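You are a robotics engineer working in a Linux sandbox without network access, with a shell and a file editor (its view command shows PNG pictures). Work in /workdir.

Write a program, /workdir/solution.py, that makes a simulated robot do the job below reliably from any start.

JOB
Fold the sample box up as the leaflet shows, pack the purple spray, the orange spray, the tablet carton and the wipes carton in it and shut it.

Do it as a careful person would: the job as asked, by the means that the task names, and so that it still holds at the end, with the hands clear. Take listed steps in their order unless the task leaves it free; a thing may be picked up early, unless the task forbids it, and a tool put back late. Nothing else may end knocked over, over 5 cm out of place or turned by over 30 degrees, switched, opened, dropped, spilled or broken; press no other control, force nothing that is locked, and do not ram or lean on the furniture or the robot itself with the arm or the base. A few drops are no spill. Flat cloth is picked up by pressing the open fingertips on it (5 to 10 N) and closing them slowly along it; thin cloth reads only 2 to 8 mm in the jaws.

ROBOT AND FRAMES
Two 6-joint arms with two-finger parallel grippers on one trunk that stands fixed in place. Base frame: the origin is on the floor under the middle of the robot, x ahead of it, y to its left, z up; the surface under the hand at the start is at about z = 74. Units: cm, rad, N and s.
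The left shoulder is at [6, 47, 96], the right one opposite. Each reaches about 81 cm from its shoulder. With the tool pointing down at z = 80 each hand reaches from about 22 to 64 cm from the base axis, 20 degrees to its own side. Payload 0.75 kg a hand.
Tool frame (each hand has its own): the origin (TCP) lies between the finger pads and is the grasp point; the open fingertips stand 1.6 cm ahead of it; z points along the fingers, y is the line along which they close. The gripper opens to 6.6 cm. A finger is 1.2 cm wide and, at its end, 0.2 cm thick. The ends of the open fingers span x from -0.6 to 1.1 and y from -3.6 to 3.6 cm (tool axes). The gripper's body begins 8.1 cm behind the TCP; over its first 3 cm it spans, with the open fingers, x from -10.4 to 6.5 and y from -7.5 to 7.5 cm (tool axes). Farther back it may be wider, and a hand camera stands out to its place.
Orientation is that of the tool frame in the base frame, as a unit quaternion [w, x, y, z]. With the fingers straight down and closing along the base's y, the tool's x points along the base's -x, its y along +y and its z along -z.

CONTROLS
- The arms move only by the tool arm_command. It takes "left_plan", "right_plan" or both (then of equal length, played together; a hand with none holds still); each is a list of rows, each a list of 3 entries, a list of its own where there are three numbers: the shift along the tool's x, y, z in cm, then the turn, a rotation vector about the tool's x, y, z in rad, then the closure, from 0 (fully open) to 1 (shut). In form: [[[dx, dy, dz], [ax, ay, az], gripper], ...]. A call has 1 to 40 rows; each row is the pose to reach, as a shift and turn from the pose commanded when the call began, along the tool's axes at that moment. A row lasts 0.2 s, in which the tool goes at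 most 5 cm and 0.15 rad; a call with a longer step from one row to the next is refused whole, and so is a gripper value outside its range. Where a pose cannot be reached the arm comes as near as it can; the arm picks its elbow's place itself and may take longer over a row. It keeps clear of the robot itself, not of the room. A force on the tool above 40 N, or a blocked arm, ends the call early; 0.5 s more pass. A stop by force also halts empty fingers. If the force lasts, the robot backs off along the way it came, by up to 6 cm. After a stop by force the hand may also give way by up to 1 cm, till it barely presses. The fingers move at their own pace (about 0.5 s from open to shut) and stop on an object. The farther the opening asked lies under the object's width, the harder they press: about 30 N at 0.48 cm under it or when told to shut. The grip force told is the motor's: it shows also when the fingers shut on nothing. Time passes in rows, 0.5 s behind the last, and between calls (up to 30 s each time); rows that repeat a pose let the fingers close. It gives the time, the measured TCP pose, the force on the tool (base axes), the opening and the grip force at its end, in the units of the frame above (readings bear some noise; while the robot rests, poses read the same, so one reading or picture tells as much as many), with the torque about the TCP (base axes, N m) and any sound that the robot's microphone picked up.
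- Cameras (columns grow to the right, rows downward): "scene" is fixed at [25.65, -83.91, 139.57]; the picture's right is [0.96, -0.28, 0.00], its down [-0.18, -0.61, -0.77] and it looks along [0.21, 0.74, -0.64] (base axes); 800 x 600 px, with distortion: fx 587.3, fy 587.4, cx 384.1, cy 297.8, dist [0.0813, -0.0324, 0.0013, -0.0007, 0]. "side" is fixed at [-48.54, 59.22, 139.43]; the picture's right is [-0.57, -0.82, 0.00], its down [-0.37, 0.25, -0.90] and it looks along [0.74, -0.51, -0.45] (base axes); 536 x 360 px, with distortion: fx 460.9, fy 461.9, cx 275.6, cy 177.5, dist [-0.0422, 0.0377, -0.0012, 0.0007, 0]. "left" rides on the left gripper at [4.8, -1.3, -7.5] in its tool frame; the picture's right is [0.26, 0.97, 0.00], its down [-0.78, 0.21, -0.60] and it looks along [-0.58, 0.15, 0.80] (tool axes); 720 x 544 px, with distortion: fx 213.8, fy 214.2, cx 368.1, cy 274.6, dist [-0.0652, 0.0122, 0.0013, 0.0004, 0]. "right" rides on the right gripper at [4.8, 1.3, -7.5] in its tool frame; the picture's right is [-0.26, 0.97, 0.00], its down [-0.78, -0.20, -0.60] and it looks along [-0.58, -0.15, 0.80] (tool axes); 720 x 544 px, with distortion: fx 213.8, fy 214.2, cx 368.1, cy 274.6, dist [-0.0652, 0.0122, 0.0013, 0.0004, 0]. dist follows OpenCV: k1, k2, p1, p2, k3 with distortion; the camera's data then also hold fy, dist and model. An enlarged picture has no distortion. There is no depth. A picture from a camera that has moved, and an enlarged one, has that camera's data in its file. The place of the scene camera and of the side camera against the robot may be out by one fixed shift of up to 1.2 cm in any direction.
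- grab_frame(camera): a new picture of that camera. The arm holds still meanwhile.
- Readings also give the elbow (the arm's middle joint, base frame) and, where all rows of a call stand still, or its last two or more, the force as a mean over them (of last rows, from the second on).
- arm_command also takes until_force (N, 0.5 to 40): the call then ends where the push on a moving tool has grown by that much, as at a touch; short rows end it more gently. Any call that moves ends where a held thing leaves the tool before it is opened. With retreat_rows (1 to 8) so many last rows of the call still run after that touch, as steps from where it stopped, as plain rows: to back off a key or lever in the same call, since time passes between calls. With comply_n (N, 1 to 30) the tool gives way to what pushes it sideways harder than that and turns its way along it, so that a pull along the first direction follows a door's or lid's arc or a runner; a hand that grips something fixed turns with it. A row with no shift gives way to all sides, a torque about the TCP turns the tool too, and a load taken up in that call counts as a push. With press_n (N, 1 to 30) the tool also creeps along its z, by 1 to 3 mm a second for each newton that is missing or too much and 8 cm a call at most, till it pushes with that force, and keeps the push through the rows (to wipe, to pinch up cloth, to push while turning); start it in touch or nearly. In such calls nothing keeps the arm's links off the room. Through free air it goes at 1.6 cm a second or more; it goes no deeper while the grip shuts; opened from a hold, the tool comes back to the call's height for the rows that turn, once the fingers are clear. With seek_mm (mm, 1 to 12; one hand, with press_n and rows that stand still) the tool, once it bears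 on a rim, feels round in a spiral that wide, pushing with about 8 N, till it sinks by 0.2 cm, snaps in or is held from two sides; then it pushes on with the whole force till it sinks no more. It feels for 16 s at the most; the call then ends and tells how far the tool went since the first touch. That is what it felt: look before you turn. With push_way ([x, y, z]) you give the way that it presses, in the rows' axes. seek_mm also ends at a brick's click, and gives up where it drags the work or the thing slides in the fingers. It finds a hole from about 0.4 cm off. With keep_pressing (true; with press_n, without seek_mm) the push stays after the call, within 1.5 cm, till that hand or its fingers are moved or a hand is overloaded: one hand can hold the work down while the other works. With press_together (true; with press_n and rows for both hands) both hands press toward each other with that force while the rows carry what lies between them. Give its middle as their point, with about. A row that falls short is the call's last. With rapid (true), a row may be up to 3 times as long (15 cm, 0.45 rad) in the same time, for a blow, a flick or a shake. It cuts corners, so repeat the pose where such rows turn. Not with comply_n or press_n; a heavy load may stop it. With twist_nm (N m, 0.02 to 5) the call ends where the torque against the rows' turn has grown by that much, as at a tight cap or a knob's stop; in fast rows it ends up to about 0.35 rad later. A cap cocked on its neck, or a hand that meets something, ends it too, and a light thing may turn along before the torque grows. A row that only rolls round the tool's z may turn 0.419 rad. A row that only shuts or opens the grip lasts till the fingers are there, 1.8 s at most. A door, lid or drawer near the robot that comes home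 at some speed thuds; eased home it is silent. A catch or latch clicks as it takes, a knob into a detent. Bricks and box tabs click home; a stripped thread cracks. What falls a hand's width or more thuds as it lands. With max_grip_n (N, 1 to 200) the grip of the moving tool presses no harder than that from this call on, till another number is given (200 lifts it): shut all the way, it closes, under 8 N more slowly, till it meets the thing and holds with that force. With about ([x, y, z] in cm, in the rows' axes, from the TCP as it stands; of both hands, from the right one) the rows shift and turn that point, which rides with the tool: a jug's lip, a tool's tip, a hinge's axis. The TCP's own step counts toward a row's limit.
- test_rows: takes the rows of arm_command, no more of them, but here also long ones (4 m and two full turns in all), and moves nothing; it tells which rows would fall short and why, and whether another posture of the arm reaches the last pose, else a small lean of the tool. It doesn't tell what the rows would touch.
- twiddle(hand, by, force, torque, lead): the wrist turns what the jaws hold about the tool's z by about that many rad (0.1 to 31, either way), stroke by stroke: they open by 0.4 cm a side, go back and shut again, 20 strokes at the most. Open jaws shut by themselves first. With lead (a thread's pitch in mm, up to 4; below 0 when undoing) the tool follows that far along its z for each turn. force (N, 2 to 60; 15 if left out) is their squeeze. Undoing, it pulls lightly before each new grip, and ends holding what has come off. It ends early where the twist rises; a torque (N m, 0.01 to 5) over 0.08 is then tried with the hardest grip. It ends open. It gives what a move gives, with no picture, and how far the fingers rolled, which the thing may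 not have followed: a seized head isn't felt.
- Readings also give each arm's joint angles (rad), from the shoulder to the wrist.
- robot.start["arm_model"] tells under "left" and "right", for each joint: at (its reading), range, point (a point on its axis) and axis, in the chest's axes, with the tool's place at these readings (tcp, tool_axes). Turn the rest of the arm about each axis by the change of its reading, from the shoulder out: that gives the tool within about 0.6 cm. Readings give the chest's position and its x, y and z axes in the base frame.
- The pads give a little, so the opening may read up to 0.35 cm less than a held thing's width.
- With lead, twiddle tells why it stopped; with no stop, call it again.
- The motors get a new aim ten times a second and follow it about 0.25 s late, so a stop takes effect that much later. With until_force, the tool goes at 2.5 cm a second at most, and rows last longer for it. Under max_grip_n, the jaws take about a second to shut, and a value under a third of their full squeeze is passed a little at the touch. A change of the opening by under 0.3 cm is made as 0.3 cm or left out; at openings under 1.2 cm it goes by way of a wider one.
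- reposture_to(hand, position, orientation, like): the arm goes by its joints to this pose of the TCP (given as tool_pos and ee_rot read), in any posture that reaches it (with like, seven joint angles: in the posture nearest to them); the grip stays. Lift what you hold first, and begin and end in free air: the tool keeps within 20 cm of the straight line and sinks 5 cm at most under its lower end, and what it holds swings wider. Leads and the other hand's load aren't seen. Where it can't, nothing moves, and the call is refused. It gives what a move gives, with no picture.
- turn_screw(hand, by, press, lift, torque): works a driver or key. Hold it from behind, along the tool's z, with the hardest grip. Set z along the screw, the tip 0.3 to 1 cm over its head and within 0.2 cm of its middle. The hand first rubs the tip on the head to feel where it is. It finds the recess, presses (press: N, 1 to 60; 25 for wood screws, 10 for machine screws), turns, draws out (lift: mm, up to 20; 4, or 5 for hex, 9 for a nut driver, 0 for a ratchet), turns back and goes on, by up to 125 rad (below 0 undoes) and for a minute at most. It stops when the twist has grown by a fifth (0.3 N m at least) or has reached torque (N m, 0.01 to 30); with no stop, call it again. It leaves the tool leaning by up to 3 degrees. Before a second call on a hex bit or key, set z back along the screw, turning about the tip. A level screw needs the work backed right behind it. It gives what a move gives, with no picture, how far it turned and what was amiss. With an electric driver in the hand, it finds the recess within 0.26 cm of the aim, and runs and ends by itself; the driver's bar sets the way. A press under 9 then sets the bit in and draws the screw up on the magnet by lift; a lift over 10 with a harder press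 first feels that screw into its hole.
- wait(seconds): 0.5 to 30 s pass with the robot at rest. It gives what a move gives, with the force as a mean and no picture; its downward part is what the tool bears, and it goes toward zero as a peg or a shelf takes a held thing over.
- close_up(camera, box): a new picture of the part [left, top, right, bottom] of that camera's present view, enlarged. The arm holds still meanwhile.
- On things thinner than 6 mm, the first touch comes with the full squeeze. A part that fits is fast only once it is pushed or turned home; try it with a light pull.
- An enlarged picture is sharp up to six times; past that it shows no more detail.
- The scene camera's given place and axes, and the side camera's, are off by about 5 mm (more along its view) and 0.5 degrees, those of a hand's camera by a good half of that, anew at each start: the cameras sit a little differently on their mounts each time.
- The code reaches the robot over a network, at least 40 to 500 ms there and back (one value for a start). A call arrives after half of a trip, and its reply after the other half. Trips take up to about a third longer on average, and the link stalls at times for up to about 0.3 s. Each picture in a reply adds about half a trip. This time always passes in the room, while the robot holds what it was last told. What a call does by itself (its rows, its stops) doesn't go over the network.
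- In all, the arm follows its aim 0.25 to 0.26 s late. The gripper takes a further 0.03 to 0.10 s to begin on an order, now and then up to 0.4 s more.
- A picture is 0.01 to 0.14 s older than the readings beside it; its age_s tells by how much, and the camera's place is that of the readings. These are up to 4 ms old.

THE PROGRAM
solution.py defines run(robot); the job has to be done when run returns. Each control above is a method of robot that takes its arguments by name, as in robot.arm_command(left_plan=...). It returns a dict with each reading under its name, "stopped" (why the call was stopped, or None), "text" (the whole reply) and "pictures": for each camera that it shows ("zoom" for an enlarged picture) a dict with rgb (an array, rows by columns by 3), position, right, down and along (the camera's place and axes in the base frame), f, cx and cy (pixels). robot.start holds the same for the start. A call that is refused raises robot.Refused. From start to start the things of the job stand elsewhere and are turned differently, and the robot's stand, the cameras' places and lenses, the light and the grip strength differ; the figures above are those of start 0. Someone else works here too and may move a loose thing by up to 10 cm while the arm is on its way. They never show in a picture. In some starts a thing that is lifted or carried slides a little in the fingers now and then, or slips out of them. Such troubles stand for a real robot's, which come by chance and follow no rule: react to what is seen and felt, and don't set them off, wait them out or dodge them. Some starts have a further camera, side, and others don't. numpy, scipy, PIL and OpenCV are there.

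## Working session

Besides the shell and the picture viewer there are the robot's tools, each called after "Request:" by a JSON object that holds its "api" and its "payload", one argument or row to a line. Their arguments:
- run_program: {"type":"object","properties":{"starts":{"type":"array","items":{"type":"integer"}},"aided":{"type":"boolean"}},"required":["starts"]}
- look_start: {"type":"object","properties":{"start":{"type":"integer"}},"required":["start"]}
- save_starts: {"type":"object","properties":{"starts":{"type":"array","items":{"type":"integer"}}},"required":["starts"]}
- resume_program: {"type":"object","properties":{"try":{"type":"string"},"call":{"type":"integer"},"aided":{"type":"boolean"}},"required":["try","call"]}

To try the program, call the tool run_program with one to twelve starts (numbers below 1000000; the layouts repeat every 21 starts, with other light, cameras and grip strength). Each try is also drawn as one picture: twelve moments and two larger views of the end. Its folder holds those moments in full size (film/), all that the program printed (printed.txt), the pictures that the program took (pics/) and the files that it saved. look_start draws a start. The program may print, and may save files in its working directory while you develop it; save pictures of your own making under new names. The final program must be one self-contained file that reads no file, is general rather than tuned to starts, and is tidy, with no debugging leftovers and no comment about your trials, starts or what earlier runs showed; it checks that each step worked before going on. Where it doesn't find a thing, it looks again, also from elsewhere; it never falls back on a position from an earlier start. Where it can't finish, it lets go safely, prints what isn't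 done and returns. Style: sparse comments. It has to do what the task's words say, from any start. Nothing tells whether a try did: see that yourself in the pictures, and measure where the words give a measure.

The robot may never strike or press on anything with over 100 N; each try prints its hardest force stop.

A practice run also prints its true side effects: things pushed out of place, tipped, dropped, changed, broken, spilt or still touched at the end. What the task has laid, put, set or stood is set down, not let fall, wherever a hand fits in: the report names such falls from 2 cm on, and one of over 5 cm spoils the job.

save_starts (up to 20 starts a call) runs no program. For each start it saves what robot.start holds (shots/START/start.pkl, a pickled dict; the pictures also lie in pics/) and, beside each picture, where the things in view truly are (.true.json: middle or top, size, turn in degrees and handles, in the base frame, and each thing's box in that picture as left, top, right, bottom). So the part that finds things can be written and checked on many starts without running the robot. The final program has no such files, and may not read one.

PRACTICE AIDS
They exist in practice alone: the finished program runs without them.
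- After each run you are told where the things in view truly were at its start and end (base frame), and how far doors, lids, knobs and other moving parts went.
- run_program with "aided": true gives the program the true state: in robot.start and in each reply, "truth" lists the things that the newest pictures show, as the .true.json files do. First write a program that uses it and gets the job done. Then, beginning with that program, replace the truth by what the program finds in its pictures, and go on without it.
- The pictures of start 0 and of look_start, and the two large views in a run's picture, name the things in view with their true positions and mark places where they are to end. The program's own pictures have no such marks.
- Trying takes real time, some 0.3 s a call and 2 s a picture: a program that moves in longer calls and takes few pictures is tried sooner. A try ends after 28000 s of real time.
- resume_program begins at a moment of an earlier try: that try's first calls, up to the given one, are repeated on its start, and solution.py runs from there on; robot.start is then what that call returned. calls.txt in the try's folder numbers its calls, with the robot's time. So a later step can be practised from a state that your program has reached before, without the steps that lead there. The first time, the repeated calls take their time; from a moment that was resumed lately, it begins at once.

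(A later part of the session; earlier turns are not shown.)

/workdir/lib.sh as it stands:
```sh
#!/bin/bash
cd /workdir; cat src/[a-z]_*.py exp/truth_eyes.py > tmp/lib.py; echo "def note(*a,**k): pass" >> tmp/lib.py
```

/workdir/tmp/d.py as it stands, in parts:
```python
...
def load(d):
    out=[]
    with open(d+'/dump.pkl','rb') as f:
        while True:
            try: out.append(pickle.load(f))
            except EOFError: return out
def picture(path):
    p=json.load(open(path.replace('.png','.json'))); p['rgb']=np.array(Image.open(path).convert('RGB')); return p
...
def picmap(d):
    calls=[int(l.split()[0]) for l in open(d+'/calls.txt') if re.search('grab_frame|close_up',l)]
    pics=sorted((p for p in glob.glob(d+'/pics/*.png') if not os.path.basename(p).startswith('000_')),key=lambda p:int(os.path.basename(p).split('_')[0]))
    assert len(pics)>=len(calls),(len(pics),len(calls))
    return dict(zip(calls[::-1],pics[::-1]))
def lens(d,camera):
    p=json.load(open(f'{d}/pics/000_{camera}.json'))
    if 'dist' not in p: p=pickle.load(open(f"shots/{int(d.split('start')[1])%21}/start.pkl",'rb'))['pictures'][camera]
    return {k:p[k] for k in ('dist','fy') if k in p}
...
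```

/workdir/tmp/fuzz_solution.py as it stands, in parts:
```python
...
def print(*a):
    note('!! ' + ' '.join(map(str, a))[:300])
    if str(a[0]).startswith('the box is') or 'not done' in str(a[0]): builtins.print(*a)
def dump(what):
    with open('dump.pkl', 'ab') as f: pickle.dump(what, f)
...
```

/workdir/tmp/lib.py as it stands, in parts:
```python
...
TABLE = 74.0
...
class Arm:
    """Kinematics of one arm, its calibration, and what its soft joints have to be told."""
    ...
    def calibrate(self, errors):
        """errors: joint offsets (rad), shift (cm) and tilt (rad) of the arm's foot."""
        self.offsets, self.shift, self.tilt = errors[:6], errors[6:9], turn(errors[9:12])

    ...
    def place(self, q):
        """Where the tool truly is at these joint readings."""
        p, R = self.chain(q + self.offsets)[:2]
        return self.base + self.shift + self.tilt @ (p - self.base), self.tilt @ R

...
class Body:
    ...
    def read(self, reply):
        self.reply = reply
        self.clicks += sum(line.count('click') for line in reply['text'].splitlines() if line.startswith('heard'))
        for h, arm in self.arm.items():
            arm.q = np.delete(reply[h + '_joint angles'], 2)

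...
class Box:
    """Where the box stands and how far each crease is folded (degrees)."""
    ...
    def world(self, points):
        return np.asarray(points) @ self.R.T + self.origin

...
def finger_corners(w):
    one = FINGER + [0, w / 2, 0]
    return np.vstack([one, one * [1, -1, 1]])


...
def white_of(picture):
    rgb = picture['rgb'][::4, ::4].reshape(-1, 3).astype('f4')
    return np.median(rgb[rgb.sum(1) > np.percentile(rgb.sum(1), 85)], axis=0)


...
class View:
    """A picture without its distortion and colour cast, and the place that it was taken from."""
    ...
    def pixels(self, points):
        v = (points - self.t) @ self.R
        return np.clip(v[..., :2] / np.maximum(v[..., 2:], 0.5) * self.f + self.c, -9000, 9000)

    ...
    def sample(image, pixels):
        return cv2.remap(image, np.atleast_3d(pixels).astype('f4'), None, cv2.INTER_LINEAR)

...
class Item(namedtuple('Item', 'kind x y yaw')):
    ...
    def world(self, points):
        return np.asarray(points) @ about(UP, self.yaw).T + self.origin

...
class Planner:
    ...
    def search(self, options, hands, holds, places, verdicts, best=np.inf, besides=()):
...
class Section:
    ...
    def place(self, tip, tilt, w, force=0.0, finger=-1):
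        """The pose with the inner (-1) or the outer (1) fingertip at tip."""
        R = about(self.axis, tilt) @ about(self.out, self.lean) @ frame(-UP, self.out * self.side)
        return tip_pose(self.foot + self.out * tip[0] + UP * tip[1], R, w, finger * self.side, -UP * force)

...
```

```bash
cd /workdir && cat src/d_view.py && ls runs/104_start58/ runs/104_start58/pics | head -60
```

```text
# ---------------------------------------------------------------- fitting shapes to pictures

BROWN, DARK, COARSE = 0.12, 0.42, 4
OFFSETS = np.arange(-12, 12.1, 0.75)
Edges = namedtuple('Edges', 'panel point way beside face crease')


def box_edges():
    """Points on both faces along the blank's cut edges and creases."""
    found = []
    for index, (name, panel) in enumerate(PANELS.items()):
        children = [child for child in PANELS.values() if child.parent == name]
        for a, b in zip(panel.outline, np.roll(panel.outline, -1, 0)):
            middle, count = (a + b) / 2, int(np.linalg.norm(b - a) / 0.55)
            if count < 3 or any(abs((middle - child.hinge) @ child.out) < 0.01 for child in children):
                continue
            crease = abs((middle - panel.hinge) @ panel.out) < 0.01
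            found += [(index, point + UP * face * CARD / 2, unit(b - a), np.cross(unit(b - a), UP), face, crease)
                      for point in np.linspace(a, b, count + 1)[1:-1] for face in (-1, 1)]
    return Edges(*map(np.array, zip(*found)))


def carries(crease, name):
    return name is not None and (name == crease or carries(crease, PANELS[name].parent))


EDGES = box_edges()
PARENTS = np.array([list(PANELS).index(panel.parent or 'floor') for panel in PANELS.values()])
CARRIED = np.array([[carries(crease, name) for crease in CREASES] for name in PANELS])
OUTLINES = {name: np.vstack([np.linspace(a, b, int(np.linalg.norm(b - a) / 4) + 1, endpoint=False)
                             for a, b in zip(panel.outline, np.roll(panel.outline, -1, 0))])
            for name, panel in PANELS.items()}
BORDERS = {name: ConvexHull(panel.outline[:, :2]).equations for name, panel in PANELS.items()}


def white_of(picture):
    rgb = picture['rgb'][::4, ::4].reshape(-1, 3).astype('f4')
    return np.median(rgb[rgb.sum(1) > np.percentile(rgb.sum(1), 85)], axis=0)


def camera_axes(picture):
    u, _, v = np.linalg.svd(np.column_stack([picture[axis] for axis in ('right', 'down', 'along')]))
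    return u @ v


class View:
    """A picture without its distortion and colour cast, and the place that it was taken from."""

    def __init__(self, picture, white, R, t, robot_parts=()):
        self.R, self.t, self.slack, self.shades = R, t, (0.15, 0.003), None
        self.f, self.c = np.array([picture['f'], picture.get('fy', picture['f'])]), np.array([picture['cx'], picture['cy']])
        K = np.array([[self.f[0], 0, self.c[0]], [0, self.f[1], self.c[1]], [0, 0, 1]])
        rgb = cv2.undistort(np.ascontiguousarray(picture['rgb']), K, np.array(picture.get('dist', [0.0] * 5)))
        rgb = cv2.GaussianBlur(rgb.astype('f4'), (0, 0), 0.7) / white
        self.rgb = rgb / max(np.percentile(rgb[::8, ::8].mean(2), 93), 0.5)
        light, brown = self.rgb.mean(2), self.rgb[..., 0] - self.rgb[..., 2]
        robot, grey = np.zeros(light.shape, 'u1'), np.ptp(self.rgb, axis=2) < BROWN
        for part in robot_parts:
            if ((part - t) @ R[:, 2]).max() > 3:
                cv2.fillConvexPoly(robot, cv2.convexHull(self.pixels(part).astype('i4')), 1)
        robot = cv2.morphologyEx(cv2.dilate(robot, np.ones((13, 13))) & (light < 0.62) & grey, cv2.MORPH_OPEN, np.ones((4, 4)))
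        self.free = cv2.erode(1 - robot.astype('f4'), np.ones((9, 9)), borderValue=0)
        self.lit = self.free * ((light > DARK) | (brown > BROWN))
        self.near_card = self.free * cv2.dilate((brown > BROWN).astype('f4'), np.ones((7, 7)))
        self.features = np.dstack([np.log(light + 0.1), 1.5 * brown])
        self.card = self.shrunk(np.clip((brown - BROWN) / 0.06, -1, 1) * self.lit)

    @staticmethod
    def shrunk(image):
        return cv2.resize(image.astype('f4'), None, fx=1 / COARSE, fy=1 / COARSE, interpolation=cv2.INTER_AREA)

    def without(self, things):
        """The view with those things, each given by its points, blanked out."""
        view, mask = copy.copy(self), np.ones_like(self.free)
        for points in things:
            if ((points - self.t) @ self.R[:, 2]).min() > 2:
                cv2.fillConvexPoly(mask, cv2.convexHull(self.pixels(points).astype('i4')), 0)
        mask = cv2.erode(mask, np.ones((11, 11)))
        view.free, view.lit, view.near_card = self.free * mask, self.lit * mask, self.near_card * mask
        view.card = self.card * self.shrunk(mask)
        return view

    def pixels(self, points):
        v = (points - self.t) @ self.R
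        return np.clip(v[..., :2] / np.maximum(v[..., 2:], 0.5) * self.f + self.c, -9000, 9000)

    @staticmethod
    def sample(image, pixels):
        return cv2.remap(image, np.atleast_3d(pixels).astype('f4'), None, cv2.INTER_LINEAR)

    def silhouette(self, polygons):
        mask = np.zeros(self.card.shape, 'u1')
        corners = (((self.pixels(np.vstack(polygons)) + 0.5) / COARSE - 0.5) * 16).astype('i4')
        for polygon in np.split(corners, np.cumsum([len(polygon) for polygon in polygons])[:-1]):
            cv2.fillPoly(mask, [polygon], 1, shift=4)
        return mask > 0

    def cover(self, box):
        """How many more pixels of card than of other things lie within the box's silhouette."""
        return self.card[self.silhouette([box.world(box.at(name, OUTLINES[name])) for name in PANELS])].sum() * COARSE ** 2

    def visible(self, box):
        """(indices, points, directions) of the edge points that face the camera and are not hidden."""
        turns, shifts = map(np.array, zip(*(box.frames[name] for name in PANELS)))
        angles, eye = np.array([0] + [box.angles[name] for name in CREASES])[EDGES.panel], box.local(self.t)
        mitre = EDGES.crease * np.tan(np.radians(np.minimum(angles, 110)) / 2) * np.where(EDGES.face > 0, -CARD / 2, CARD / 4)
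        R = turns[EDGES.panel]
        points = np.einsum('nij,nj->ni', R, EDGES.point + EDGES.beside * mitre[:, None]) + shifts[EDGES.panel]
        rays = eye - points
        rays, far = rays / np.linalg.norm(rays, axis=1)[:, None], np.linalg.norm(rays, axis=1)
        first = (R[:, :, 2] * rays).sum(1) * EDGES.face
        second = np.where(EDGES.crease, (turns[PARENTS[EDGES.panel], :, 2] * rays).sum(1) * EDGES.face,
                          np.einsum('nij,nj,ni->n', R, EDGES.beside, rays))
        facing = np.where(EDGES.crease & (EDGES.face > 0), np.minimum(first, second), np.maximum(first, second))
        seen = (facing > 0.05) & ~(EDGES.crease & (angles < 20)) & ((box.world(points) - self.t) @ self.R[:, 2] > 4)
        seen &= self.sample(self.free, self.pixels(box.world(points))[None])[0] > 0.5
        which = np.flatnonzero(seen)
        for index, name in enumerate(PANELS):
            start, way = (points[which] - shifts[index]) @ turns[index], rays[which] @ turns[index]
            length = (CARD / 2 - start[:, 2]) / (way[:, 2] + 1e-9)
            outside = ((start + way * length[:, None])[:, :2] @ BORDERS[name][:, :2].T + BORDERS[name][:, 2]).max(1)
            which = which[(outside > 0.1) | (length < 0.1) | (length > far[which]) | (EDGES.panel[which] == index)]
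        return which, box.world(points[which]), np.einsum('nij,nj->ni', R[which], EDGES.way[which]) @ box.R.T

    def profiles(self, points, ways, offsets=OFFSETS):
        """How sharply the picture changes across each edge, and how many pixels the edge moves when its point does."""
        line = np.cross(points - self.t, ways) @ self.R
        line /= np.linalg.norm(line[:, :2], axis=1)[:, None] + 1e-9
        across, pixels = line[:, None, :2], self.pixels(points)[:, None] + offsets[:, None] * line[:, None, :2]
        along = across[..., ::-1] * [1.2, -1.2]
        change = sum(self.sample(self.features, pixels + along * k + across * d) * d for k in (-1, 1) for d in (-0.9, 0.9))
        change = (change ** 2).sum(2)
        return (change / (change + 0.12 ** 2) * self.sample(self.near_card, pixels),
                line @ self.R.T * (self.f[0] / ((points - self.t) @ self.R[:, 2]))[:, None])

    def contour(self, box):
        """(panel, length in pixels, how sharp it is in the picture) for each piece of edge that is lit and in view."""
        which, points, ways = self.visible(box)
        if not len(which):
            return np.zeros((3, 0), int)
        lit = self.sample(cv2.blur(self.lit, (7, 7)), self.pixels(points)[None])[0] > 0.1
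        length = np.linalg.norm(self.pixels(points + ways * 0.55) - self.pixels(points), axis=1)
        return EDGES.panel[which], np.minimum(length, 8) * lit, self.profiles(points, ways, np.array([-1.0, 0, 1]))[0].mean(1)

    def agreement(self, box):
        _, length, sharp = self.contour(box)
        return length @ (sharp - 0.35) + self.cover(box) / 8

    def move(self, shift, spin):
        self.t, self.R = self.t + shift, turn(spin) @ self.R


def climb(score, start, steps, halvings=4):
    """The values near start with the highest score."""
    values, best = np.array(start, float), score(start)
    for size in 0.5 ** np.arange(halvings + 1):
        better = True
        while better:
            better = False
            for step in np.vstack([steps, np.negative(steps)]) * size:
                while (value := score(values + step)) > best:
                    values, best, better = values + step, value, True
    return values, best


def priors(views, spread):
    return 1 / np.concatenate([spread] + [np.repeat(view.slack, 3) for view in views]) ** 2


def adjust(views, box, spread, widths=((5, 3.5), (2.5, 1.8), (1.3, 1.0))):
    """Bring the box's edges onto those in the pictures, each camera giving way by its slack (cm, rad).

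    spread tells how unsure x, y, yaw and the folds are. Returns the box and what the pictures tell (an inverse covariance).
    """
    prior = priors(views, spread)
    total, size = np.zeros(len(prior)), len(spread)
    for stage in widths:
        axes, hinges = np.transpose([(box.R @ box.frames[name][0] @ np.cross(PANELS[name].out, UP),
                                      box.world(box.at(name, PANELS[name].hinge))) for name in CREASES], (1, 0, 2))
        J, sharp, weight = np.zeros((0, len(prior))), np.zeros((0, len(OFFSETS))), np.zeros(0)
        for k, view in enumerate(views):
            which, points, ways = view.visible(box)
            if not len(which):
                continue
            profiles, pull = view.profiles(points, ways)
            rows = np.zeros((len(which), len(prior)))
            rows[:, :2], rows[:, 2] = pull[:, :2], np.radians(np.cross(points - box.origin, pull)[:, 2])
            rows[:, 3:size] = np.radians((np.cross(points[:, None] - hinges, pull[:, None]) * axes).sum(2)) * CARRIED[EDGES.panel[which]]
            rows[:, size + 6 * k:size + 6 * k + 6] = -np.hstack([pull, np.cross(points - view.t, pull)])
            J, sharp = np.vstack([J, rows]), np.vstack([sharp, profiles ** 2])
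            weight = np.append(weight, 0.15 / (0.5 ** 2 + 0.06 ** 2 * (pull ** 2).sum(1)))
        step = np.zeros(len(prior))
        for width in np.repeat(stage, 5):
            near = sharp * np.exp(-0.5 * ((OFFSETS - (J @ step)[:, None]) / width) ** 2)
            mass = near.sum(1) + 1e-9
            trust = weight * mass / (mass + 0.8)
            known = J.T @ (J * trust[:, None])
            step = np.linalg.solve(known + np.diag(prior), J.T @ (trust * (near @ OFFSETS) / mass) - prior * total)
        total += step
        box = box.stepped(step[:size])
        for view, change in zip(views, step[size:].reshape(-1, 6)):
            view.move(change[:3], change[3:])
    return box, known


runs/104_start58/:
calls.txt
dump.pkl
film
film.png
log.txt
pics
printed.txt
solution.py

runs/104_start58/pics:
000_left.json
000_left.png
000_right.json
000_right.png
000_scene.json
000_scene.png
000_side.json
000_side.png
001_left.json
001_left.png
005_left.json
005_left.png
006_right.json
006_right.png
011_right.json
011_right.png
016_left.json
016_left.png
021_left.json
021_left.png
026_left.json
026_left.png
031_left.json
031_left.png
035_left.json
035_left.png
040_left.json
040_left.png
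047_left.json
047_left.png
052_left.json
052_left.png
057_left.json
057_left.png
061_left.json
061_left.png
069_left.json
069_left.png
080_right.json
080_right.png
085_right.json
085_right.png
090_right.json
090_right.png
094_right.json
094_right.png
100_right.json
100_right.png
1017_right.json
```

```bash
cd /workdir && cat src/f_plan.py && cat tmp/mont.py
```

```text
# ---------------------------------------------------------------- choosing and reaching a way to work

Option = namedtuple('Option', 'cost poses folds touches pin args team held', defaults=([], None, None, None, None))
Choice = namedtuple('Choice', 'hand option hold place')
PLATFORM_X, PLATFORM_TOP = 18.5, 88.5
WORK_X, WORK_Y = 58.0, -44.0
LEANS = (0, 12, -12, 24, -24, 34, -34, 42, -42)
DOWN = frame(-UP, EY)
NOTHING = np.zeros((0, 3))


def other(hand):
    return HANDS[hand == 'left']


def attitudes(leans):
    """(lean, orientation) of a hand that points down, leaning and spun every way."""
    return [(lean, about([cosd(heading), sind(heading), 0], lean) @ about(UP, spin) @ DOWN) for lean in leans
            for heading in range(0, 360 if lean else 1, 45) for spin in range(0, 360, 45)]


def hand_corners(pose):
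    return np.vstack([finger_corners(pose.w), HOUSING_POINTS]) @ pose.R.T + pose.p


def shifted(pose, by):
    return pose._replace(p=pose.p + by, push=(0, 0, 0))


def lifted(pose, height, load=NOTHING):
    """The pose raised till no part of the hand is lower than height, nor its load much lower."""
    lowest = min(hand_corners(pose)[:, 2].min(), (load @ pose.R[2]).min(initial=99) + pose.p[2] + 0.9)
    return shifted(pose, UP * max(0.0, height - lowest))


def hand_gap(pose, points):
    return min(housing_gap(pose, points), finger_gap(pose, points))


def standing(point, R, w=0.0):
    """The pose whose fingertips just stand on point."""
    pose = Pose(point - R @ [TIP_X, 0, TIP_Z], R, w)
    return shifted(pose, UP * (point[2] - (finger_corners(w) @ R[2]).min() - pose.p[2]))


class Planner:
    """Picks the hands, their leans and, if need be, a better place for the box; takes the hands there."""

    def __init__(self, body):
        self.body = body
        self.box = self.home = self.table_edge = None
        self.goods, self.packed, self.things, self.platform = {}, {}, NOTHING, PLATFORM_X
        self.caution, self.failed, self.barred, self.nudge = 0.0, [], [], dict.fromkeys(HANDS, 0.0)

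    def contents(self):
        """The goods that are packed; their places are kept in the box's frame, so that they go where it goes."""
        return [Item(kind, *self.box.world(place)[:2], self.box.yaw + yaw) for kind, (place, yaw) in self.packed.items()]

    def clear_height(self):
        return 7.8 if self.body.load else max(self.box.top, 4.0) + 2.5

    def hover(self, pose):
        return lifted(pose, self.clear_height())

    def clears_box(self, option):
        others = [n for n in PANELS if n not in option.touches]
        steps = list(zip(option.poses, option.folds))
        for pose, folds in (steps[0], steps[-1]):
            steps += [(blend(pose, self.hover(pose), f), folds) for f in (0.25, 0.5, 0.75)]
        for pose, folds in steps:
            box = self.box.folded(folds)
            raised = box.points(others)
            if ((HOUSING_POINTS @ pose.R[2]).min() + pose.p[2] < 1.3 or housing_gap(pose, box.points()) < 0.8
                    or finger_gap(pose, raised[raised[:, 2] > 0.5]) < 0.3):
                return False
        return True

    def in_room(self, points, far=WORK_X):
        """Whether the points stay over the near part of the table or over ground that the blank has covered."""
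        X, Y, height = self.home.local(points).T
        x, y = points[:, 0] - 0.4 * height, points[:, 1] + 1.3 * height
        return (((x < far) & (y > WORK_Y)) | ((X - 0.4 * height < 15.5) & (Y + 1.3 * height > -33.5) & (y > WORK_Y - 4))).all()

    def clears_room(self, poses):
        return all(self.in_room(hand_corners(pose)) and hand_gap(pose, self.things) > 0.5 for pose in poses)

    def peak(self, hand, poses):
        """The greatest force that will be read on the way through the poses."""
        arm = self.body.arm[hand]
        q = arm.solve(np.array([a.p for a in poses]), np.array([a.R for a in poses]))
        return arm.reading(q[1:], np.clip(np.diff(q, axis=0) / 0.002, -1, 1), np.array([a.push for a in poses[1:]])).max()

    def strain(self, hand, poses, origins, turns):
        """For each place of the box, how near the arm comes to its stops and to a stop by force (inf: beyond)."""
        arm = self.body.arm[hand]
        p, push = [np.array([getattr(a, part) for a in poses], float) @ turns.transpose(0, 2, 1) for part in ('p', 'push')]
        q = arm.solve(p + origins[:, None], turns[:, None] @ np.array([a.R for a in poses]))
        slack, steps = arm.slack(q).min(1), np.diff(q, axis=1)
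        cost, fit = np.full(len(q), np.inf), (slack > 0.06) & (np.abs(steps) < 2.0).all((1, 2))
        if fit.any():
            q, push, ways = q[fit], push[fit], np.clip(steps[fit] / 0.015, -1, 1)
            lesser = np.minimum(np.abs(push[:, :-1]), np.abs(push[:, 1:])) * np.sign(push[:, 1:])
            peak = np.hstack([arm.reading(q[:, :-1], ways, lesser), arm.reading(q[:, 1:], ways, push[:, 1:]),
                              arm.reading(q[:, [0, -1]], np.array([0, 1, -1, 0, 0.5, 0]), 0)]).max(1)
            cost[fit] = ((np.maximum(0.25 - slack[fit], 0) * 6) ** 2 + (np.maximum(peak + self.caution - 28, 0) / 4) ** 3
                         + np.where(peak < 40, 0, np.inf))
        return cost

    def places(self, shift):
        """Places for the box on ground that it has covered or toward the robot; it can be turned by a raised wall."""
        box, found = self.box, []
        outline = box.points()
        outline = np.vstack([outline[ConvexHull(outline[:, :2]).vertices], outline[::12]])
        yaws = [yaw for yaw in np.arange(shift[2] - 36, 37, 12) if self.raised_walls() and 5 < abs(yaw - box.yaw) < 42]
        for x, y, yaw in itertools.product(np.arange(shift[0] - 14, 13, 2), np.arange(shift[1] - 12, 13, 3), [box.yaw] + yaws):
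            there = Box(box.x + x, box.y + y, yaw, box.angles)
            points = there.world(outline)
            if any(np.linalg.norm(there.origin - a.origin) + abs(yaw - a.yaw) / 4 < 3.5 for a in self.barred):
                continue
            if ((x or y or yaw != box.yaw) and there.x > self.table_edge + 5 and points[:, 0].min() > 12
                    and points[:, 1].max() < max(self.home.y + 20, 12) and self.in_room(points)
                    and (not len(self.things) or cKDTree(self.things[:, :2]).query(points[:, :2])[0].min() > 1.5)):
                found.append(there)
        return found

    def raised_walls(self):
        return [mark for mark in '+-' if self.box.angles['side' + mark] > 66]

    def ranked(self, hand, options, places, toll):
        """(cost for each place of the box, option, its poses from hover to hover) of those in reach, the cheapest first."""
        origins, turns = np.array([box.origin for box in places]), np.array([box.R for box in places])
        found = []
        for option in options:
            poses = [self.hover(option.poses[0]), *option.poses, self.hover(option.poses[-1])]
            cost = option.cost + toll + self.strain(hand, poses, origins, turns)
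            cost += 3 * sum(hand == who and np.trace(R.T @ poses[0].R) > 2.97 for who, R in self.failed)
            if option.pin is not None:
                cost[turns[:, 0] @ option.pin + origins[:, 0] < self.table_edge + 1] = np.inf
            if np.isfinite(cost.min()):
                corners = np.vstack([hand_corners(pose) for pose in poses])
                low = corners[corners[:, 2] < PLATFORM_TOP - TABLE]
                cost[(low @ turns[:, 0].T).min(0, initial=99) + origins[:, 0] < self.platform] = np.inf
            if np.isfinite(cost.min()):
                found.append((cost, option, poses))
        return sorted(found, key=lambda entry: entry[0].min())

    def choose(self, options, hands=HANDS, holds=None, may_shift=True, besides=()):
        """The best way to do one of the options, with the other hand at one of the holds if any are given.

        It counts for a place of the box if the left hand can also do one of each list of options besides.
        """
        verdicts = {}
        cost, choice = self.search(options, hands, holds, [self.box], verdicts, besides=besides)
        for shift in itertools.product((0, 1), (0, 1.5), (0, 6)):
            if cost > 2.5 + len(self.packed) and may_shift:
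                choice = self.search(options, hands, holds, self.places(shift), verdicts, cost, besides)[1] or choice
            if choice:
                return choice
        raise Trouble('no hand can get there')

    def search(self, options, hands, holds, places, verdicts, best=np.inf, besides=()):
        if not places:
            return best, None
        toll = np.array([0 if box is self.box else 2 + 0.1 * np.linalg.norm(box.origin - self.box.origin)
                         + 0.02 * abs(box.yaw - self.box.yaw) for box in places])
        for others in besides:
            toll = np.min([toll + 20] + [cost for cost, *_ in self.ranked('left', others, places, toll)], axis=0)
        pairs = []
        for hand in hands:
            work = self.ranked(hand, options, places, toll)
            rest = self.ranked(other(hand), holds, places, 0) if holds is not None and work else [(0 * toll, None, [])]
            costs = np.array([b[0] for b in rest]).reshape(-1, len(places))
            pairs += [(least, hand, a, b) for a in work for b, least in zip(rest, (a[0] + costs).min(1)) if least < best]

        def usable(option):
            if id(option) not in verdicts:
                verdicts[id(option)] = option is None or self.clears_box(option)
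            return verdicts[id(option)]

        choice, patience = None, 4000
        for least, hand, (cost, option, poses), (more, hold, held) in sorted(pairs, key=lambda pair: pair[0]):
            if least >= best or not patience:
                break
            if hold and hold.team != option.team or not (usable(option) and usable(hold)):
                continue
            patience -= 1
            if hold and any(hands_gap(a, b) < 2.0 for b in held[:2] for a in poses[:option.held][::-1]):
                continue
            cost = cost + more
            for k in np.argsort(cost)[:30]:
                if cost[k] < best and self.clears_room(places[k].poses(poses + held)):
                    best, choice = cost[k], Choice(hand, option, hold, places[k])
        return best, choice

    def go(self, hand, poses, step=2.0, **options):
        """Move through poses that are given in the box's frame."""
        self.body.move({hand: [a._replace(p=a.p + UP * self.nudge[hand]) for a in self.box.poses(poses)]}, step, **options)

    def route(self, hand, goal):
        """A way to a pose in free air, by the joints and over the box; a load is turned last, once it is clear of the table's edge."""
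        arm = self.body.arm[hand]
        height = TABLE + (self.clear_height() if self.box else 15.0) - 0.3
        load = self.body.load.get(hand, NOTHING)
        start = lifted(self.body.pose(hand), height, load)
        a, b = arm.solve(start.p, start.R), arm.solve(goal.p, goal.R)
        if min(arm.slack(a), arm.slack(b)) < 0:
            raise Trouble(f'the {hand} arm cannot get over the box')
        corners = [a, np.r_[b[:5], a[5]], b] if len(load) and abs(b - a)[5] > 0.3 else [a, b]
        joints = np.vstack([np.linspace(one, two, int(np.abs(two - one).max() / 0.24) + 2)[1:] for one, two in zip(corners, corners[1:])])
        return [start] + [lifted(Pose(*arm.place(q), w), height, load)
                          for q, w in zip(joints[:-1], np.linspace(start.w, goal.w, len(joints) + 1)[1:])] + [goal]

    def travel(self, hand, goal):
        arm, self.nudge[hand] = self.body.arm[hand], 0.0
        for tries_left in (2, 1, 0):
            self.body.rezero(hand)
            try:
                return self.body.move({hand: self.route(hand, goal)}, step=3.8, swing=0.125)
            except Stopped as why:
                if not tries_left or 'passed its limit' not in str(why):
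                    raise
                print(why) #DEBUG
                self.draw_in(hand)
            finally:
                arm.trail = []

    def draw_in(self, hand):
        """Raise the arm and bend it, one joint at a time, since their friction adds up in a stretched arm."""
        arm = self.body.arm[hand]
        for change in np.diag([0, -0.22, 0.26, 0, 0, 0])[1:3]:
            self.body.rezero(hand)
            self.body.move({hand: [Pose(*arm.place(arm.q + change * f), arm.want.w) for f in (0.25, 0.5, 0.75, 1)]}, 3.8)

    def park(self, hand):
        """Take the hand aside, with its camera on the work."""
        side = self.body.arm[hand].side
        goal = Pose(np.array([26.0, 36.0 * side, 97.0]), about(EY, -16) @ about(EX, -42 * side) @ DOWN)
        if np.linalg.norm(self.body.pose(hand).p - goal.p) > 3:
            self.travel(hand, goal)

    def make_way(self, hand, goal):
        there = self.body.pose(other(hand))
        if min(hands_gap(a, there) for a in self.route(hand, goal)) < 2.0:
            self.park(other(hand))

    def come_over(self, hand, pose):
        """Bring the hand over a pose that is given in the box's frame; the other one makes way if need be."""
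        goal = self.box.poses([self.hover(pose)])[0]
        self.make_way(hand, goal)
        self.travel(hand, goal)


import sys,glob
from tmp.d import *
d='runs/'+sys.argv[1]; pm=picmap(d); a,b=int(sys.argv[2]),int(sys.argv[3]); ims=[]
for c in sorted(pm):
    if a<=c<=b:
        im=cv2.imread(pm[c]); im=cv2.resize(im,(400,300)); cv2.putText(im,f'{c} '+pm[c].split('_')[-1],(5,18),0,0.6,(0,0,255),2); ims.append(im)
ims=ims[:12]
while len(ims)%3: ims.append(0*ims[0])
cv2.imwrite('tmp/mont.png',np.vstack([np.hstack(ims[i:i+3]) for i in range(0,len(ims),3)]))
```

```bash
cd /workdir && python3 tmp/mont.py 104_start58 0 62 && cat tmp/d.py && cat exp/hybrid.py
```

```text
from tmp.lib import *
import pickle,sys,json,os,glob,re
from PIL import Image
np.set_printoptions(precision=2,suppress=True,linewidth=160)
def load(d):
    out=[]
    with open(d+'/dump.pkl','rb') as f:
        while True:
            try: out.append(pickle.load(f))
            except EOFError: return out
def picture(path):
    p=json.load(open(path.replace('.png','.json'))); p['rgb']=np.array(Image.open(path).convert('RGB')); return p
import functools as _f
@_f.cache
def picmap(d):
    calls=[int(l.split()[0]) for l in open(d+'/calls.txt') if re.search('grab_frame|close_up',l)]
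    pics=sorted((p for p in glob.glob(d+'/pics/*.png') if not os.path.basename(p).startswith('000_')),key=lambda p:int(os.path.basename(p).split('_')[0]))
    assert len(pics)>=len(calls),(len(pics),len(calls))
    return dict(zip(calls[::-1],pics[::-1]))
def lens(d,camera):
    p=json.load(open(f'{d}/pics/000_{camera}.json'))
    if 'dist' not in p: p=pickle.load(open(f"shots/{int(d.split('start')[1])%21}/start.pkl",'rb'))['pictures'][camera]
    return {k:p[k] for k in ('dist','fy') if k in p}
def view_of(d,r):
    path=picmap(d)[r['call']] if r['call'] else f"{d}/pics/000_{r['camera']}.png"
    p=picture(path)
    if 'zoom' not in path:
        assert r['camera'] in path,(path,r['camera'],r['call'])
        p.update(lens(d,r['camera']))
    v=View(p,r['white'],r['R'],r['t'],r['parts']); v.slack=r['slack']; v.path=path
    return v


# ================= debugging harness (truth-checked vision, logging, dumps)
import pickle, time, builtins
TRUE = {'front': 'front wall', 'rim': 'wall top', 'inner': 'inner wall', 'back': 'back wall', 'lid': 'lid', 'flap': 'lid flap'}
for m, sd in (('+', 'left'), ('-', 'right')):
    TRUE.update({'side' + m: sd + ' side', 'fore ear' + m: sd + ' front ear', 'rear ear' + m: sd + ' back ear', 'wing' + m: sd + ' lid wing'})
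np.set_printoptions(precision=2, suppress=True, linewidth=200)
ALL_VIEWS, OVERRIDE = False, False
class Spy:
    def __init__(s, robot):
        s.robot, s.start, s.Refused, s.T, s.t, s.n = robot, robot.start, robot.Refused, {}, 0, 0
        s.mock = type(robot).__name__ == 'Mock'; s.take(robot.start)
    def take(s, r):
        s.T.update({t['name']: t for t in r.get('truth', [])}); s.t = r.get('time_s', s.t)
        for p in r.get('pictures', {}).values(): p['call'] = s.n
    def __getattr__(s, name):
        def call(**k):
            s.n += 1; r = getattr(s.robot, name)(**k); s.take(r); return r
        return call
def true_box():
    T = SPY.T
    if 'sample box' not in T: return None
    return Box(*T['sample box']['centre'][:2], wrap(T['sample box']['yaw'] - 180), {k: T.get('sample box ' + n, {'now': 0})['now'] for k, n in ((k, TRUE[k]) for k in CREASES)})
def true_item(kind):
    g = SPY.T.get(kind.name)
    return g and Item(kind, *g['centre'][:2], g['yaw'] + 90 * bool(kind.grasp))
def brief(box, names=None):
    return f'({box.x:.1f},{box.y:.1f},{box.yaw:.0f}) ' + ' '.join(f'{k}={v:.0f}' for k, v in box.angles.items() if (k in names if names is not None else abs(v) > 1))
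def note(text, names=None, item=None):
    if names is not None and true_box(): text += ' | ' + brief(true_box(), names)
    if item and true_item(item.kind):
        g = true_item(item.kind); text += f" | err {item.x - g.x:.1f},{item.y - g.y:.1f},{wrap(item.yaw - g.yaw, 360 if g.round else 180):.0f} true {g.x:.1f},{g.y:.1f},{SPY.T[g.kind.name]['centre'][2]},{g.yaw:.0f} tilt {SPY.T[g.kind.name]['tilt']}"
    with open('log.txt', 'a') as f: f.write(f'{SPY.n:4d} {SPY.t:4.0f} {text}\n')
def print(*a):
    note('!! ' + ' '.join(map(str, a))[:300])
    if str(a[0]).startswith('the box is') or 'not done' in str(a[0]): builtins.print(*a)
def dump(what):
    with open('dump.pkl', 'ab') as f: pickle.dump(what, f)
def recipe(v):
    return dict(v.recipe, slack=v.slack)
PlainEyes = Eyes
class Eyes(PlainEyes):
    def view(self, camera, picture=None):
        picture = picture or self.robot.grab_frame(camera=camera)['pictures'][camera]
        v = super().view(camera, picture)
        v.recipe = dict(camera=camera, call=picture.get('call'), white=self.white[camera], R=v.R, t=v.t, parts=self.robot_parts(camera), q=camera in HANDS and self.body.arm[camera].q)
        return v
    def debug(self, what):
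        if true_box():
            note(f'home {brief(self.plan.box)}', [])
    def survey(self):
        if SPY.mock:
            self.plan.home = self.plan.box = true_box(); self.plan.table_edge = SPY.robot.edge
            for h in HANDS:
                self.plan.park(h)
                for pose in self.lookouts(h, 11): self.visit(h, pose)
                self.plan.park(h)
            return
        super().survey()
        def tell():
            note(f'surveyed {brief(self.plan.box)} {self.plan.box.yaw:.2f} edge {self.plan.table_edge} fixed {list(self.fixed)} n {[self.sighted(h) for h in HANDS]} misfit {np.sqrt((self.misfit[39:] ** 2).mean()):.2f}', [])
            for h in HANDS: note(f'   {h} {self.errors[h] * np.repeat([57.3, 57.3, 1, 57.3, 1, 57.3], 3)}')
        tell()
        dump(dict(what='survey', errors=dict(self.errors), fixed=self.fixed, home=vars(self.plan.home), edge=self.plan.table_edge, sightings=[tuple(s) for s in self.sightings], truth=true_box() and vars(true_box())))
    def look(self, hand, changed=()):
        if SPY.mock:
            if 'front' in changed and 'rim' in changed and self.plan.box.angles['front'] > 45:
                self.rolls = getattr(self, 'rolls', 0) + 1
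                if self.rolls > 1: self.plan.box, self.body.clicks = self.plan.box.folded(LOCKED), 2
            if len(changed) == 3 and changed[0] in SIDES and abs(self.plan.box.angles[changed[1]]) < 5: self.plan.box = self.plan.box.folded({n: np.random.uniform(-42, -15) for n in changed[1:]})
            self.plan.box = self.plan.box.stepped(np.random.randn(17) * np.array([0.1] * 3 + [1.0 if n in changed else 0.05 for n in CREASES]) * SPY.robot.noise)
            return
        guess, cache, lost = self.plan.box, [], None
        def tap(source):
            def views(hand):
                for v in source(self, hand):
                    cache.append(v); yield v
            return views
        self.views, self.fresh_views = tap(PlainEyes.views), tap(PlainEyes.fresh_views)
        try: super().look(hand, changed)
        except Trouble as why: lost = why
        used = len(cache)
        got, true = self.plan.box, true_box()
        dump(dict(what='look', guess=(guess.x, guess.y, guess.yaw, guess.angles), true=true and (true.x, true.y, true.yaw, true.angles), changed=list(changed), clutter=self.clutter(), views=[recipe(v) for v in cache], used=used))
        if lost:
            note(f'   look {used} LOST', changed); raise lost
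        if not true: return note(f'   look {used} {brief(got, changed)}')
        err = np.array([got.x - true.x, got.y - true.y, got.yaw - true.yaw]) - self.bias
        off = {n: round(got.angles[n] - true.angles[n]) for n in CREASES if abs(got.angles[n] - true.angles[n]) > 4}
        bad = np.abs(err[:2]).max() > 0.5 or abs(err[2]) > 2
        if changed or bad or off: note(f'   look {used} {"BAD " * bool(bad)}{err} {off or ""}', changed)
    def bias(self):
        home, true = self.plan.home, self.true_home
        return np.array([home.x - true.x, home.y - true.y, home.yaw - true.yaw])
    def __init__(self, planner):
        super().__init__(planner); self.true_home = true_box()
        if SPY.mock: SPY.robot.plan = planner
plain_spot, plain_run = spot, run
def spot(views, kind):
    if SPY.mock: return next((i for i in SPY.robot.plan.contents() if i.kind == kind), None) or SPY.robot.items.setdefault(kind, true_item(kind))
    item = plain_spot(views, kind)
    dump(dict(what='spot', kind=kind.name, got=item and tuple(item[1:]), true=SPY.T.get(kind.name), views=[recipe(v) for v in views]))
    return item
def run(robot):
    global SPY
    SPY = Spy(robot)
    if SPY.mock:
        plain_put, plain_forget = Packer.placing, Packer.forget_load
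        def placing(self, *a):
            r = plain_put(self, *a); self.slot = r[1] and r[1].args; return r
        def forget(self):
            it = self.slot; d = self.plan.box.R @ EY * max(self.plan.box.local(it.points())[:, 1].max() - 5.4, 0) * self.within(it, 8.2, 7.3, 6.95)
            robot.items[self.held[1]] = it._replace(x=it.x - d[0], y=it.y - d[1]); plain_forget(self)
        Packer.placing, Packer.forget_load, Packer.has = placing, forget, lambda *a: True
        Eyes.view = lambda *a: type('V', (), {'cover': lambda *a: 0})(); Worker.too_high = lambda *a: 0.0; Worker.astray = lambda *a: np.zeros(3)
    try: plain_run(SPY)
    except Exception:
        import traceback
        note('CRASH ' + traceback.format_exc()); builtins.print('CRASH', traceback.format_exc().splitlines()[-1])
```

View /workdir/tmp/mont.png

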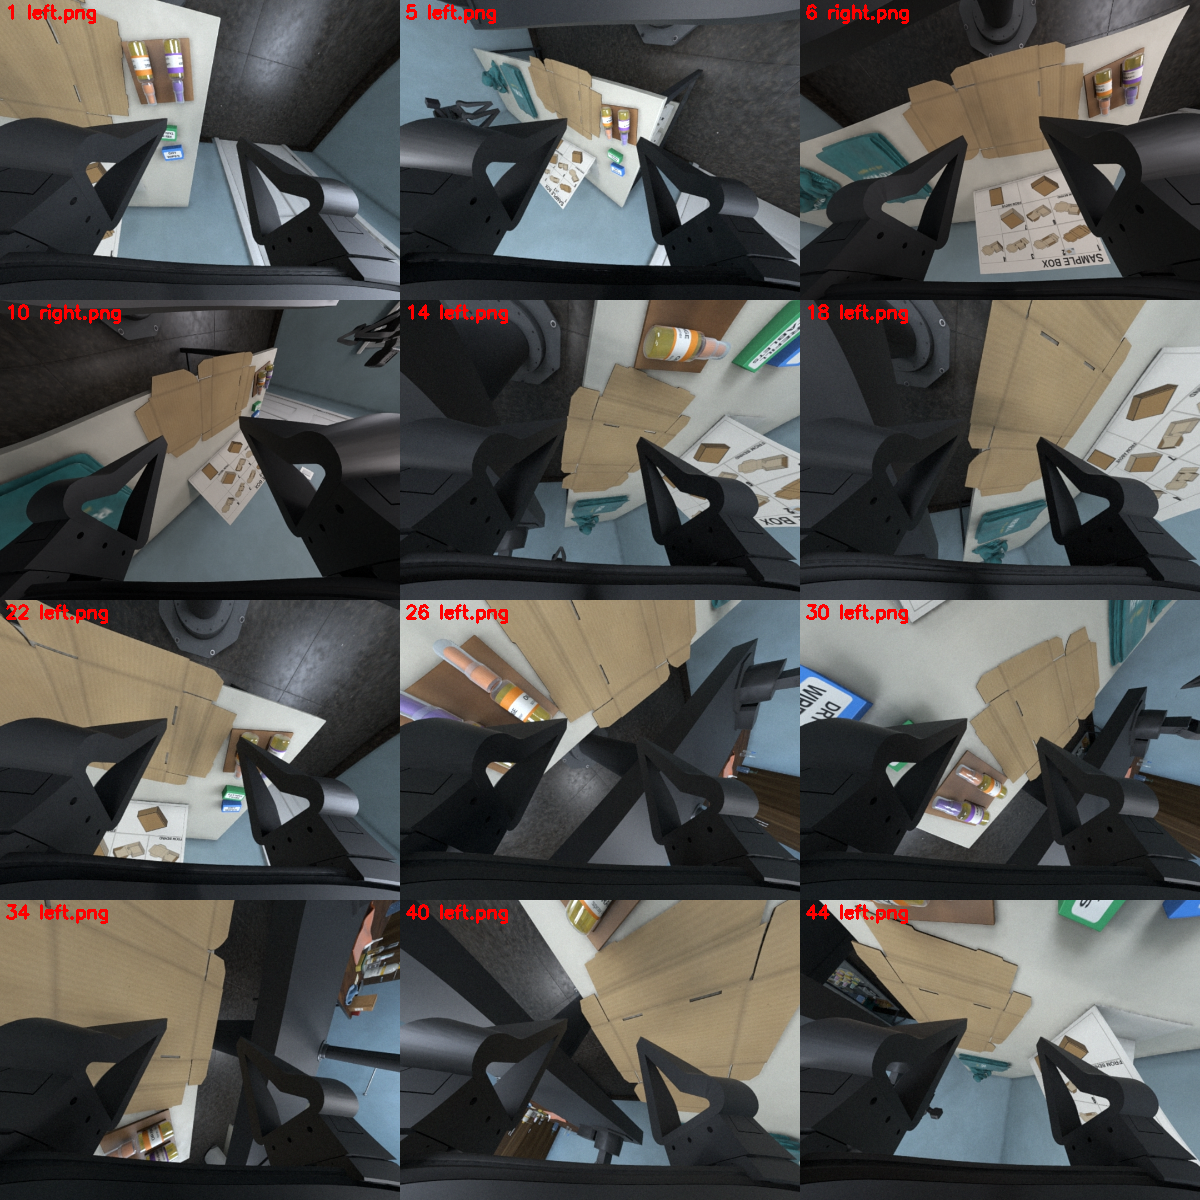

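```bash
cd /workdir && ./lib.sh; ls runs | sed 's/_start.*//' | uniq -c | tail -22 | tr '\n' ' '; cat > tmp/edge_data.py <<'E'
from tmp.d import *
EDGE=[25,24,30,23.5,27.5,28.5,30,25,27.5,20.5,23.5,24,23,24,24,18,30,25,28.5,23.5]
out={}
xs=np.arange(12,44,0.5); ys=np.arange(-42,26)
ground=np.stack(np.meshgrid(xs,ys,[TABLE]),-1)[:,:,0]
for d in sorted(glob.glob('runs/09[3-9]_start*')+glob.glob('runs/10*_start*')):
    if not os.path.exists(d+'/dump.pkl'): continue
    with open(d+'/dump.pkl','rb') as f:
        try: s=pickle.load(f)
        except Exception: continue
    if s.get('what')!='survey': continue
    pm=picmap(d); n=int(re.search(r'(\d+)\s+\d+ surveyed',open(d+'/log.txt').read()).group(1))
    regs=[l.split() for l in open(d+'/log.txt') if 'register' in l and int(l.split()[0])<=n]
    good=[int(r[0]) for r in regs if float(r[3])>400 and float(r[4])>0.85 and 'zoom' not in pm[int(r[0])] and ('left' in pm[int(r[0])] or 'right' in pm[int(r[0])])]
    if len(good)!=len(s['sightings']): print(d,'mismatch'); continue
    h=s['home']; home=Box(h['x'],h['y'],h['yaw']); layers=[]
    for c,(hand,q,R,t,w) in list(zip(good,s['sightings']))[4:]:
        p=picture(pm[c]); p.update(lens(d,hand)); white=white_of(picture(f'{d}/pics/000_{hand}.png'))
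        arm=Arm(hand); arm.calibrate(s['errors'][hand]); P,A=arm.place(q)
        parts=[part@A.T+P for part in np.split(finger_corners(6.6),2)]
        v=View(p,white,home.R@R,home.world(t),parts)
        px=v.pixels(ground); front=((ground-v.t)@v.R[:,2]>3)
        layers.append(np.dstack([v.sample(v.rgb,px),v.sample(v.free,px)*front,np.linalg.norm(ground-v.t,axis=2),v.t[0]+0*front,v.t[2]+0*front]).astype('f2'))
    out[d]=dict(layers=np.array(layers),old=s['edge'],true=EDGE[int(d.split('start')[1])%21],off=h['x']-s['truth']['x'] if s['truth'] else 0,home=(h['x'],h['y'],h['yaw']))
    print(d,len(layers),s['edge'],out[d]['true'],flush=True)
pickle.dump(out,open('tmp/edge.pkl','wb'))
E
PYTHONPATH=. timeout 570 python3 tmp/edge_data.py 2>&1 | awk '{printf "%s %s/%s; ", substr($1,6), $3, $4}'
```

```text
      1 083       1 084       1 085       1 086       6 087       8 088       1 089       1 090       1 091       1 092       1 093       6 094       8 095       4 096       8 097       1 098       8 099       1 100       1 101       8 102       8 103      12 104 back recent/call;  line/1,;  import/*;  line/1,;  import/*;  line/7,; t /; eNotFoundError: module/named; 
```

```bash
cd /workdir && cat lib.sh; sed -i 's/^from tmp.d import \*/import sys; sys.path.insert(0,"\/workdir")\nfrom tmp.d import */' tmp/edge_data.py; echo $PYTHONPATH; timeout 570 python3 tmp/edge_data.py 2>&1 | awk '{printf "%s %s/%s; ", substr($1,6), $3, $4}'
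```

```text
#!/bin/bash
cd /workdir; cat src/[a-z]_*.py exp/truth_eyes.py > tmp/lib.py; echo "def note(*a,**k): pass" >> tmp/lib.py
094_start11 24.0/24; 094_start13 25.0/24; 094_start14 24.5/24; 094_start16 29.5/30; 094_start19 17.5/23.5; 094_start3 23.5/23.5; 095_start21 24.0/25; 095_start24 24.0/23.5; 095_start26 29.0/28.5; 095_start28 24.5/25; 095_start30 19.0/20.5; 095_start32 24.5/24; 095_start34 25.0/24; 095_start37 29.5/30; 096_start26 29.0/28.5; 096_start28 24.5/25; 096_start34 25.0/24; 096_start37 29.5/30; 097_start21 24.5/25; 097_start22 24.5/24; 097_start23 29.0/30; 097_start25 28.0/27.5; 097_start26 29.0/28.5; 097_start27 29.5/30; 097_start32 24.5/24; 097_start37 29.5/30; 098_start32 24.5/24; 099_start29 28.5/27.5; 099_start31 24.0/23.5; 099_start33 24.5/23; 099_start35 24.0/24; 099_start36 20.0/18; 099_start38 24.5/25; 099_start39 18.5/28.5; 099_start40 17.0/23.5; 102_start42 24.5/25; 102_start43 24.0/24; 102_start44 28.5/30; 102_start45 23.5/23.5; 102_start46 29.0/27.5; 102_start47 29.0/28.5; 102_start48 29.5/30; 102_start49 24.5/25; 103_start50 28.5/27.5; 103_start51 18.5/20.5; 103_start52 24.5/23.5; 103_start53 24.0/24; 103_start54 24.5/23; 103_start55 25.0/24; 103_start65 28.5/30; 103_start68 29.0/28.5; 104_start56 24.0/24; 104_start58 16.0/30; 104_start59 24.5/25; 104_start60 18.5/28.5; 104_start61 17.0/23.5; 104_start63 24.5/25; 104_start64 24.5/24; 104_start66 24.0/23.5; 104_start67 28.0/27.5; 104_start69 29.5/30; 104_start70 24.5/25; 
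```

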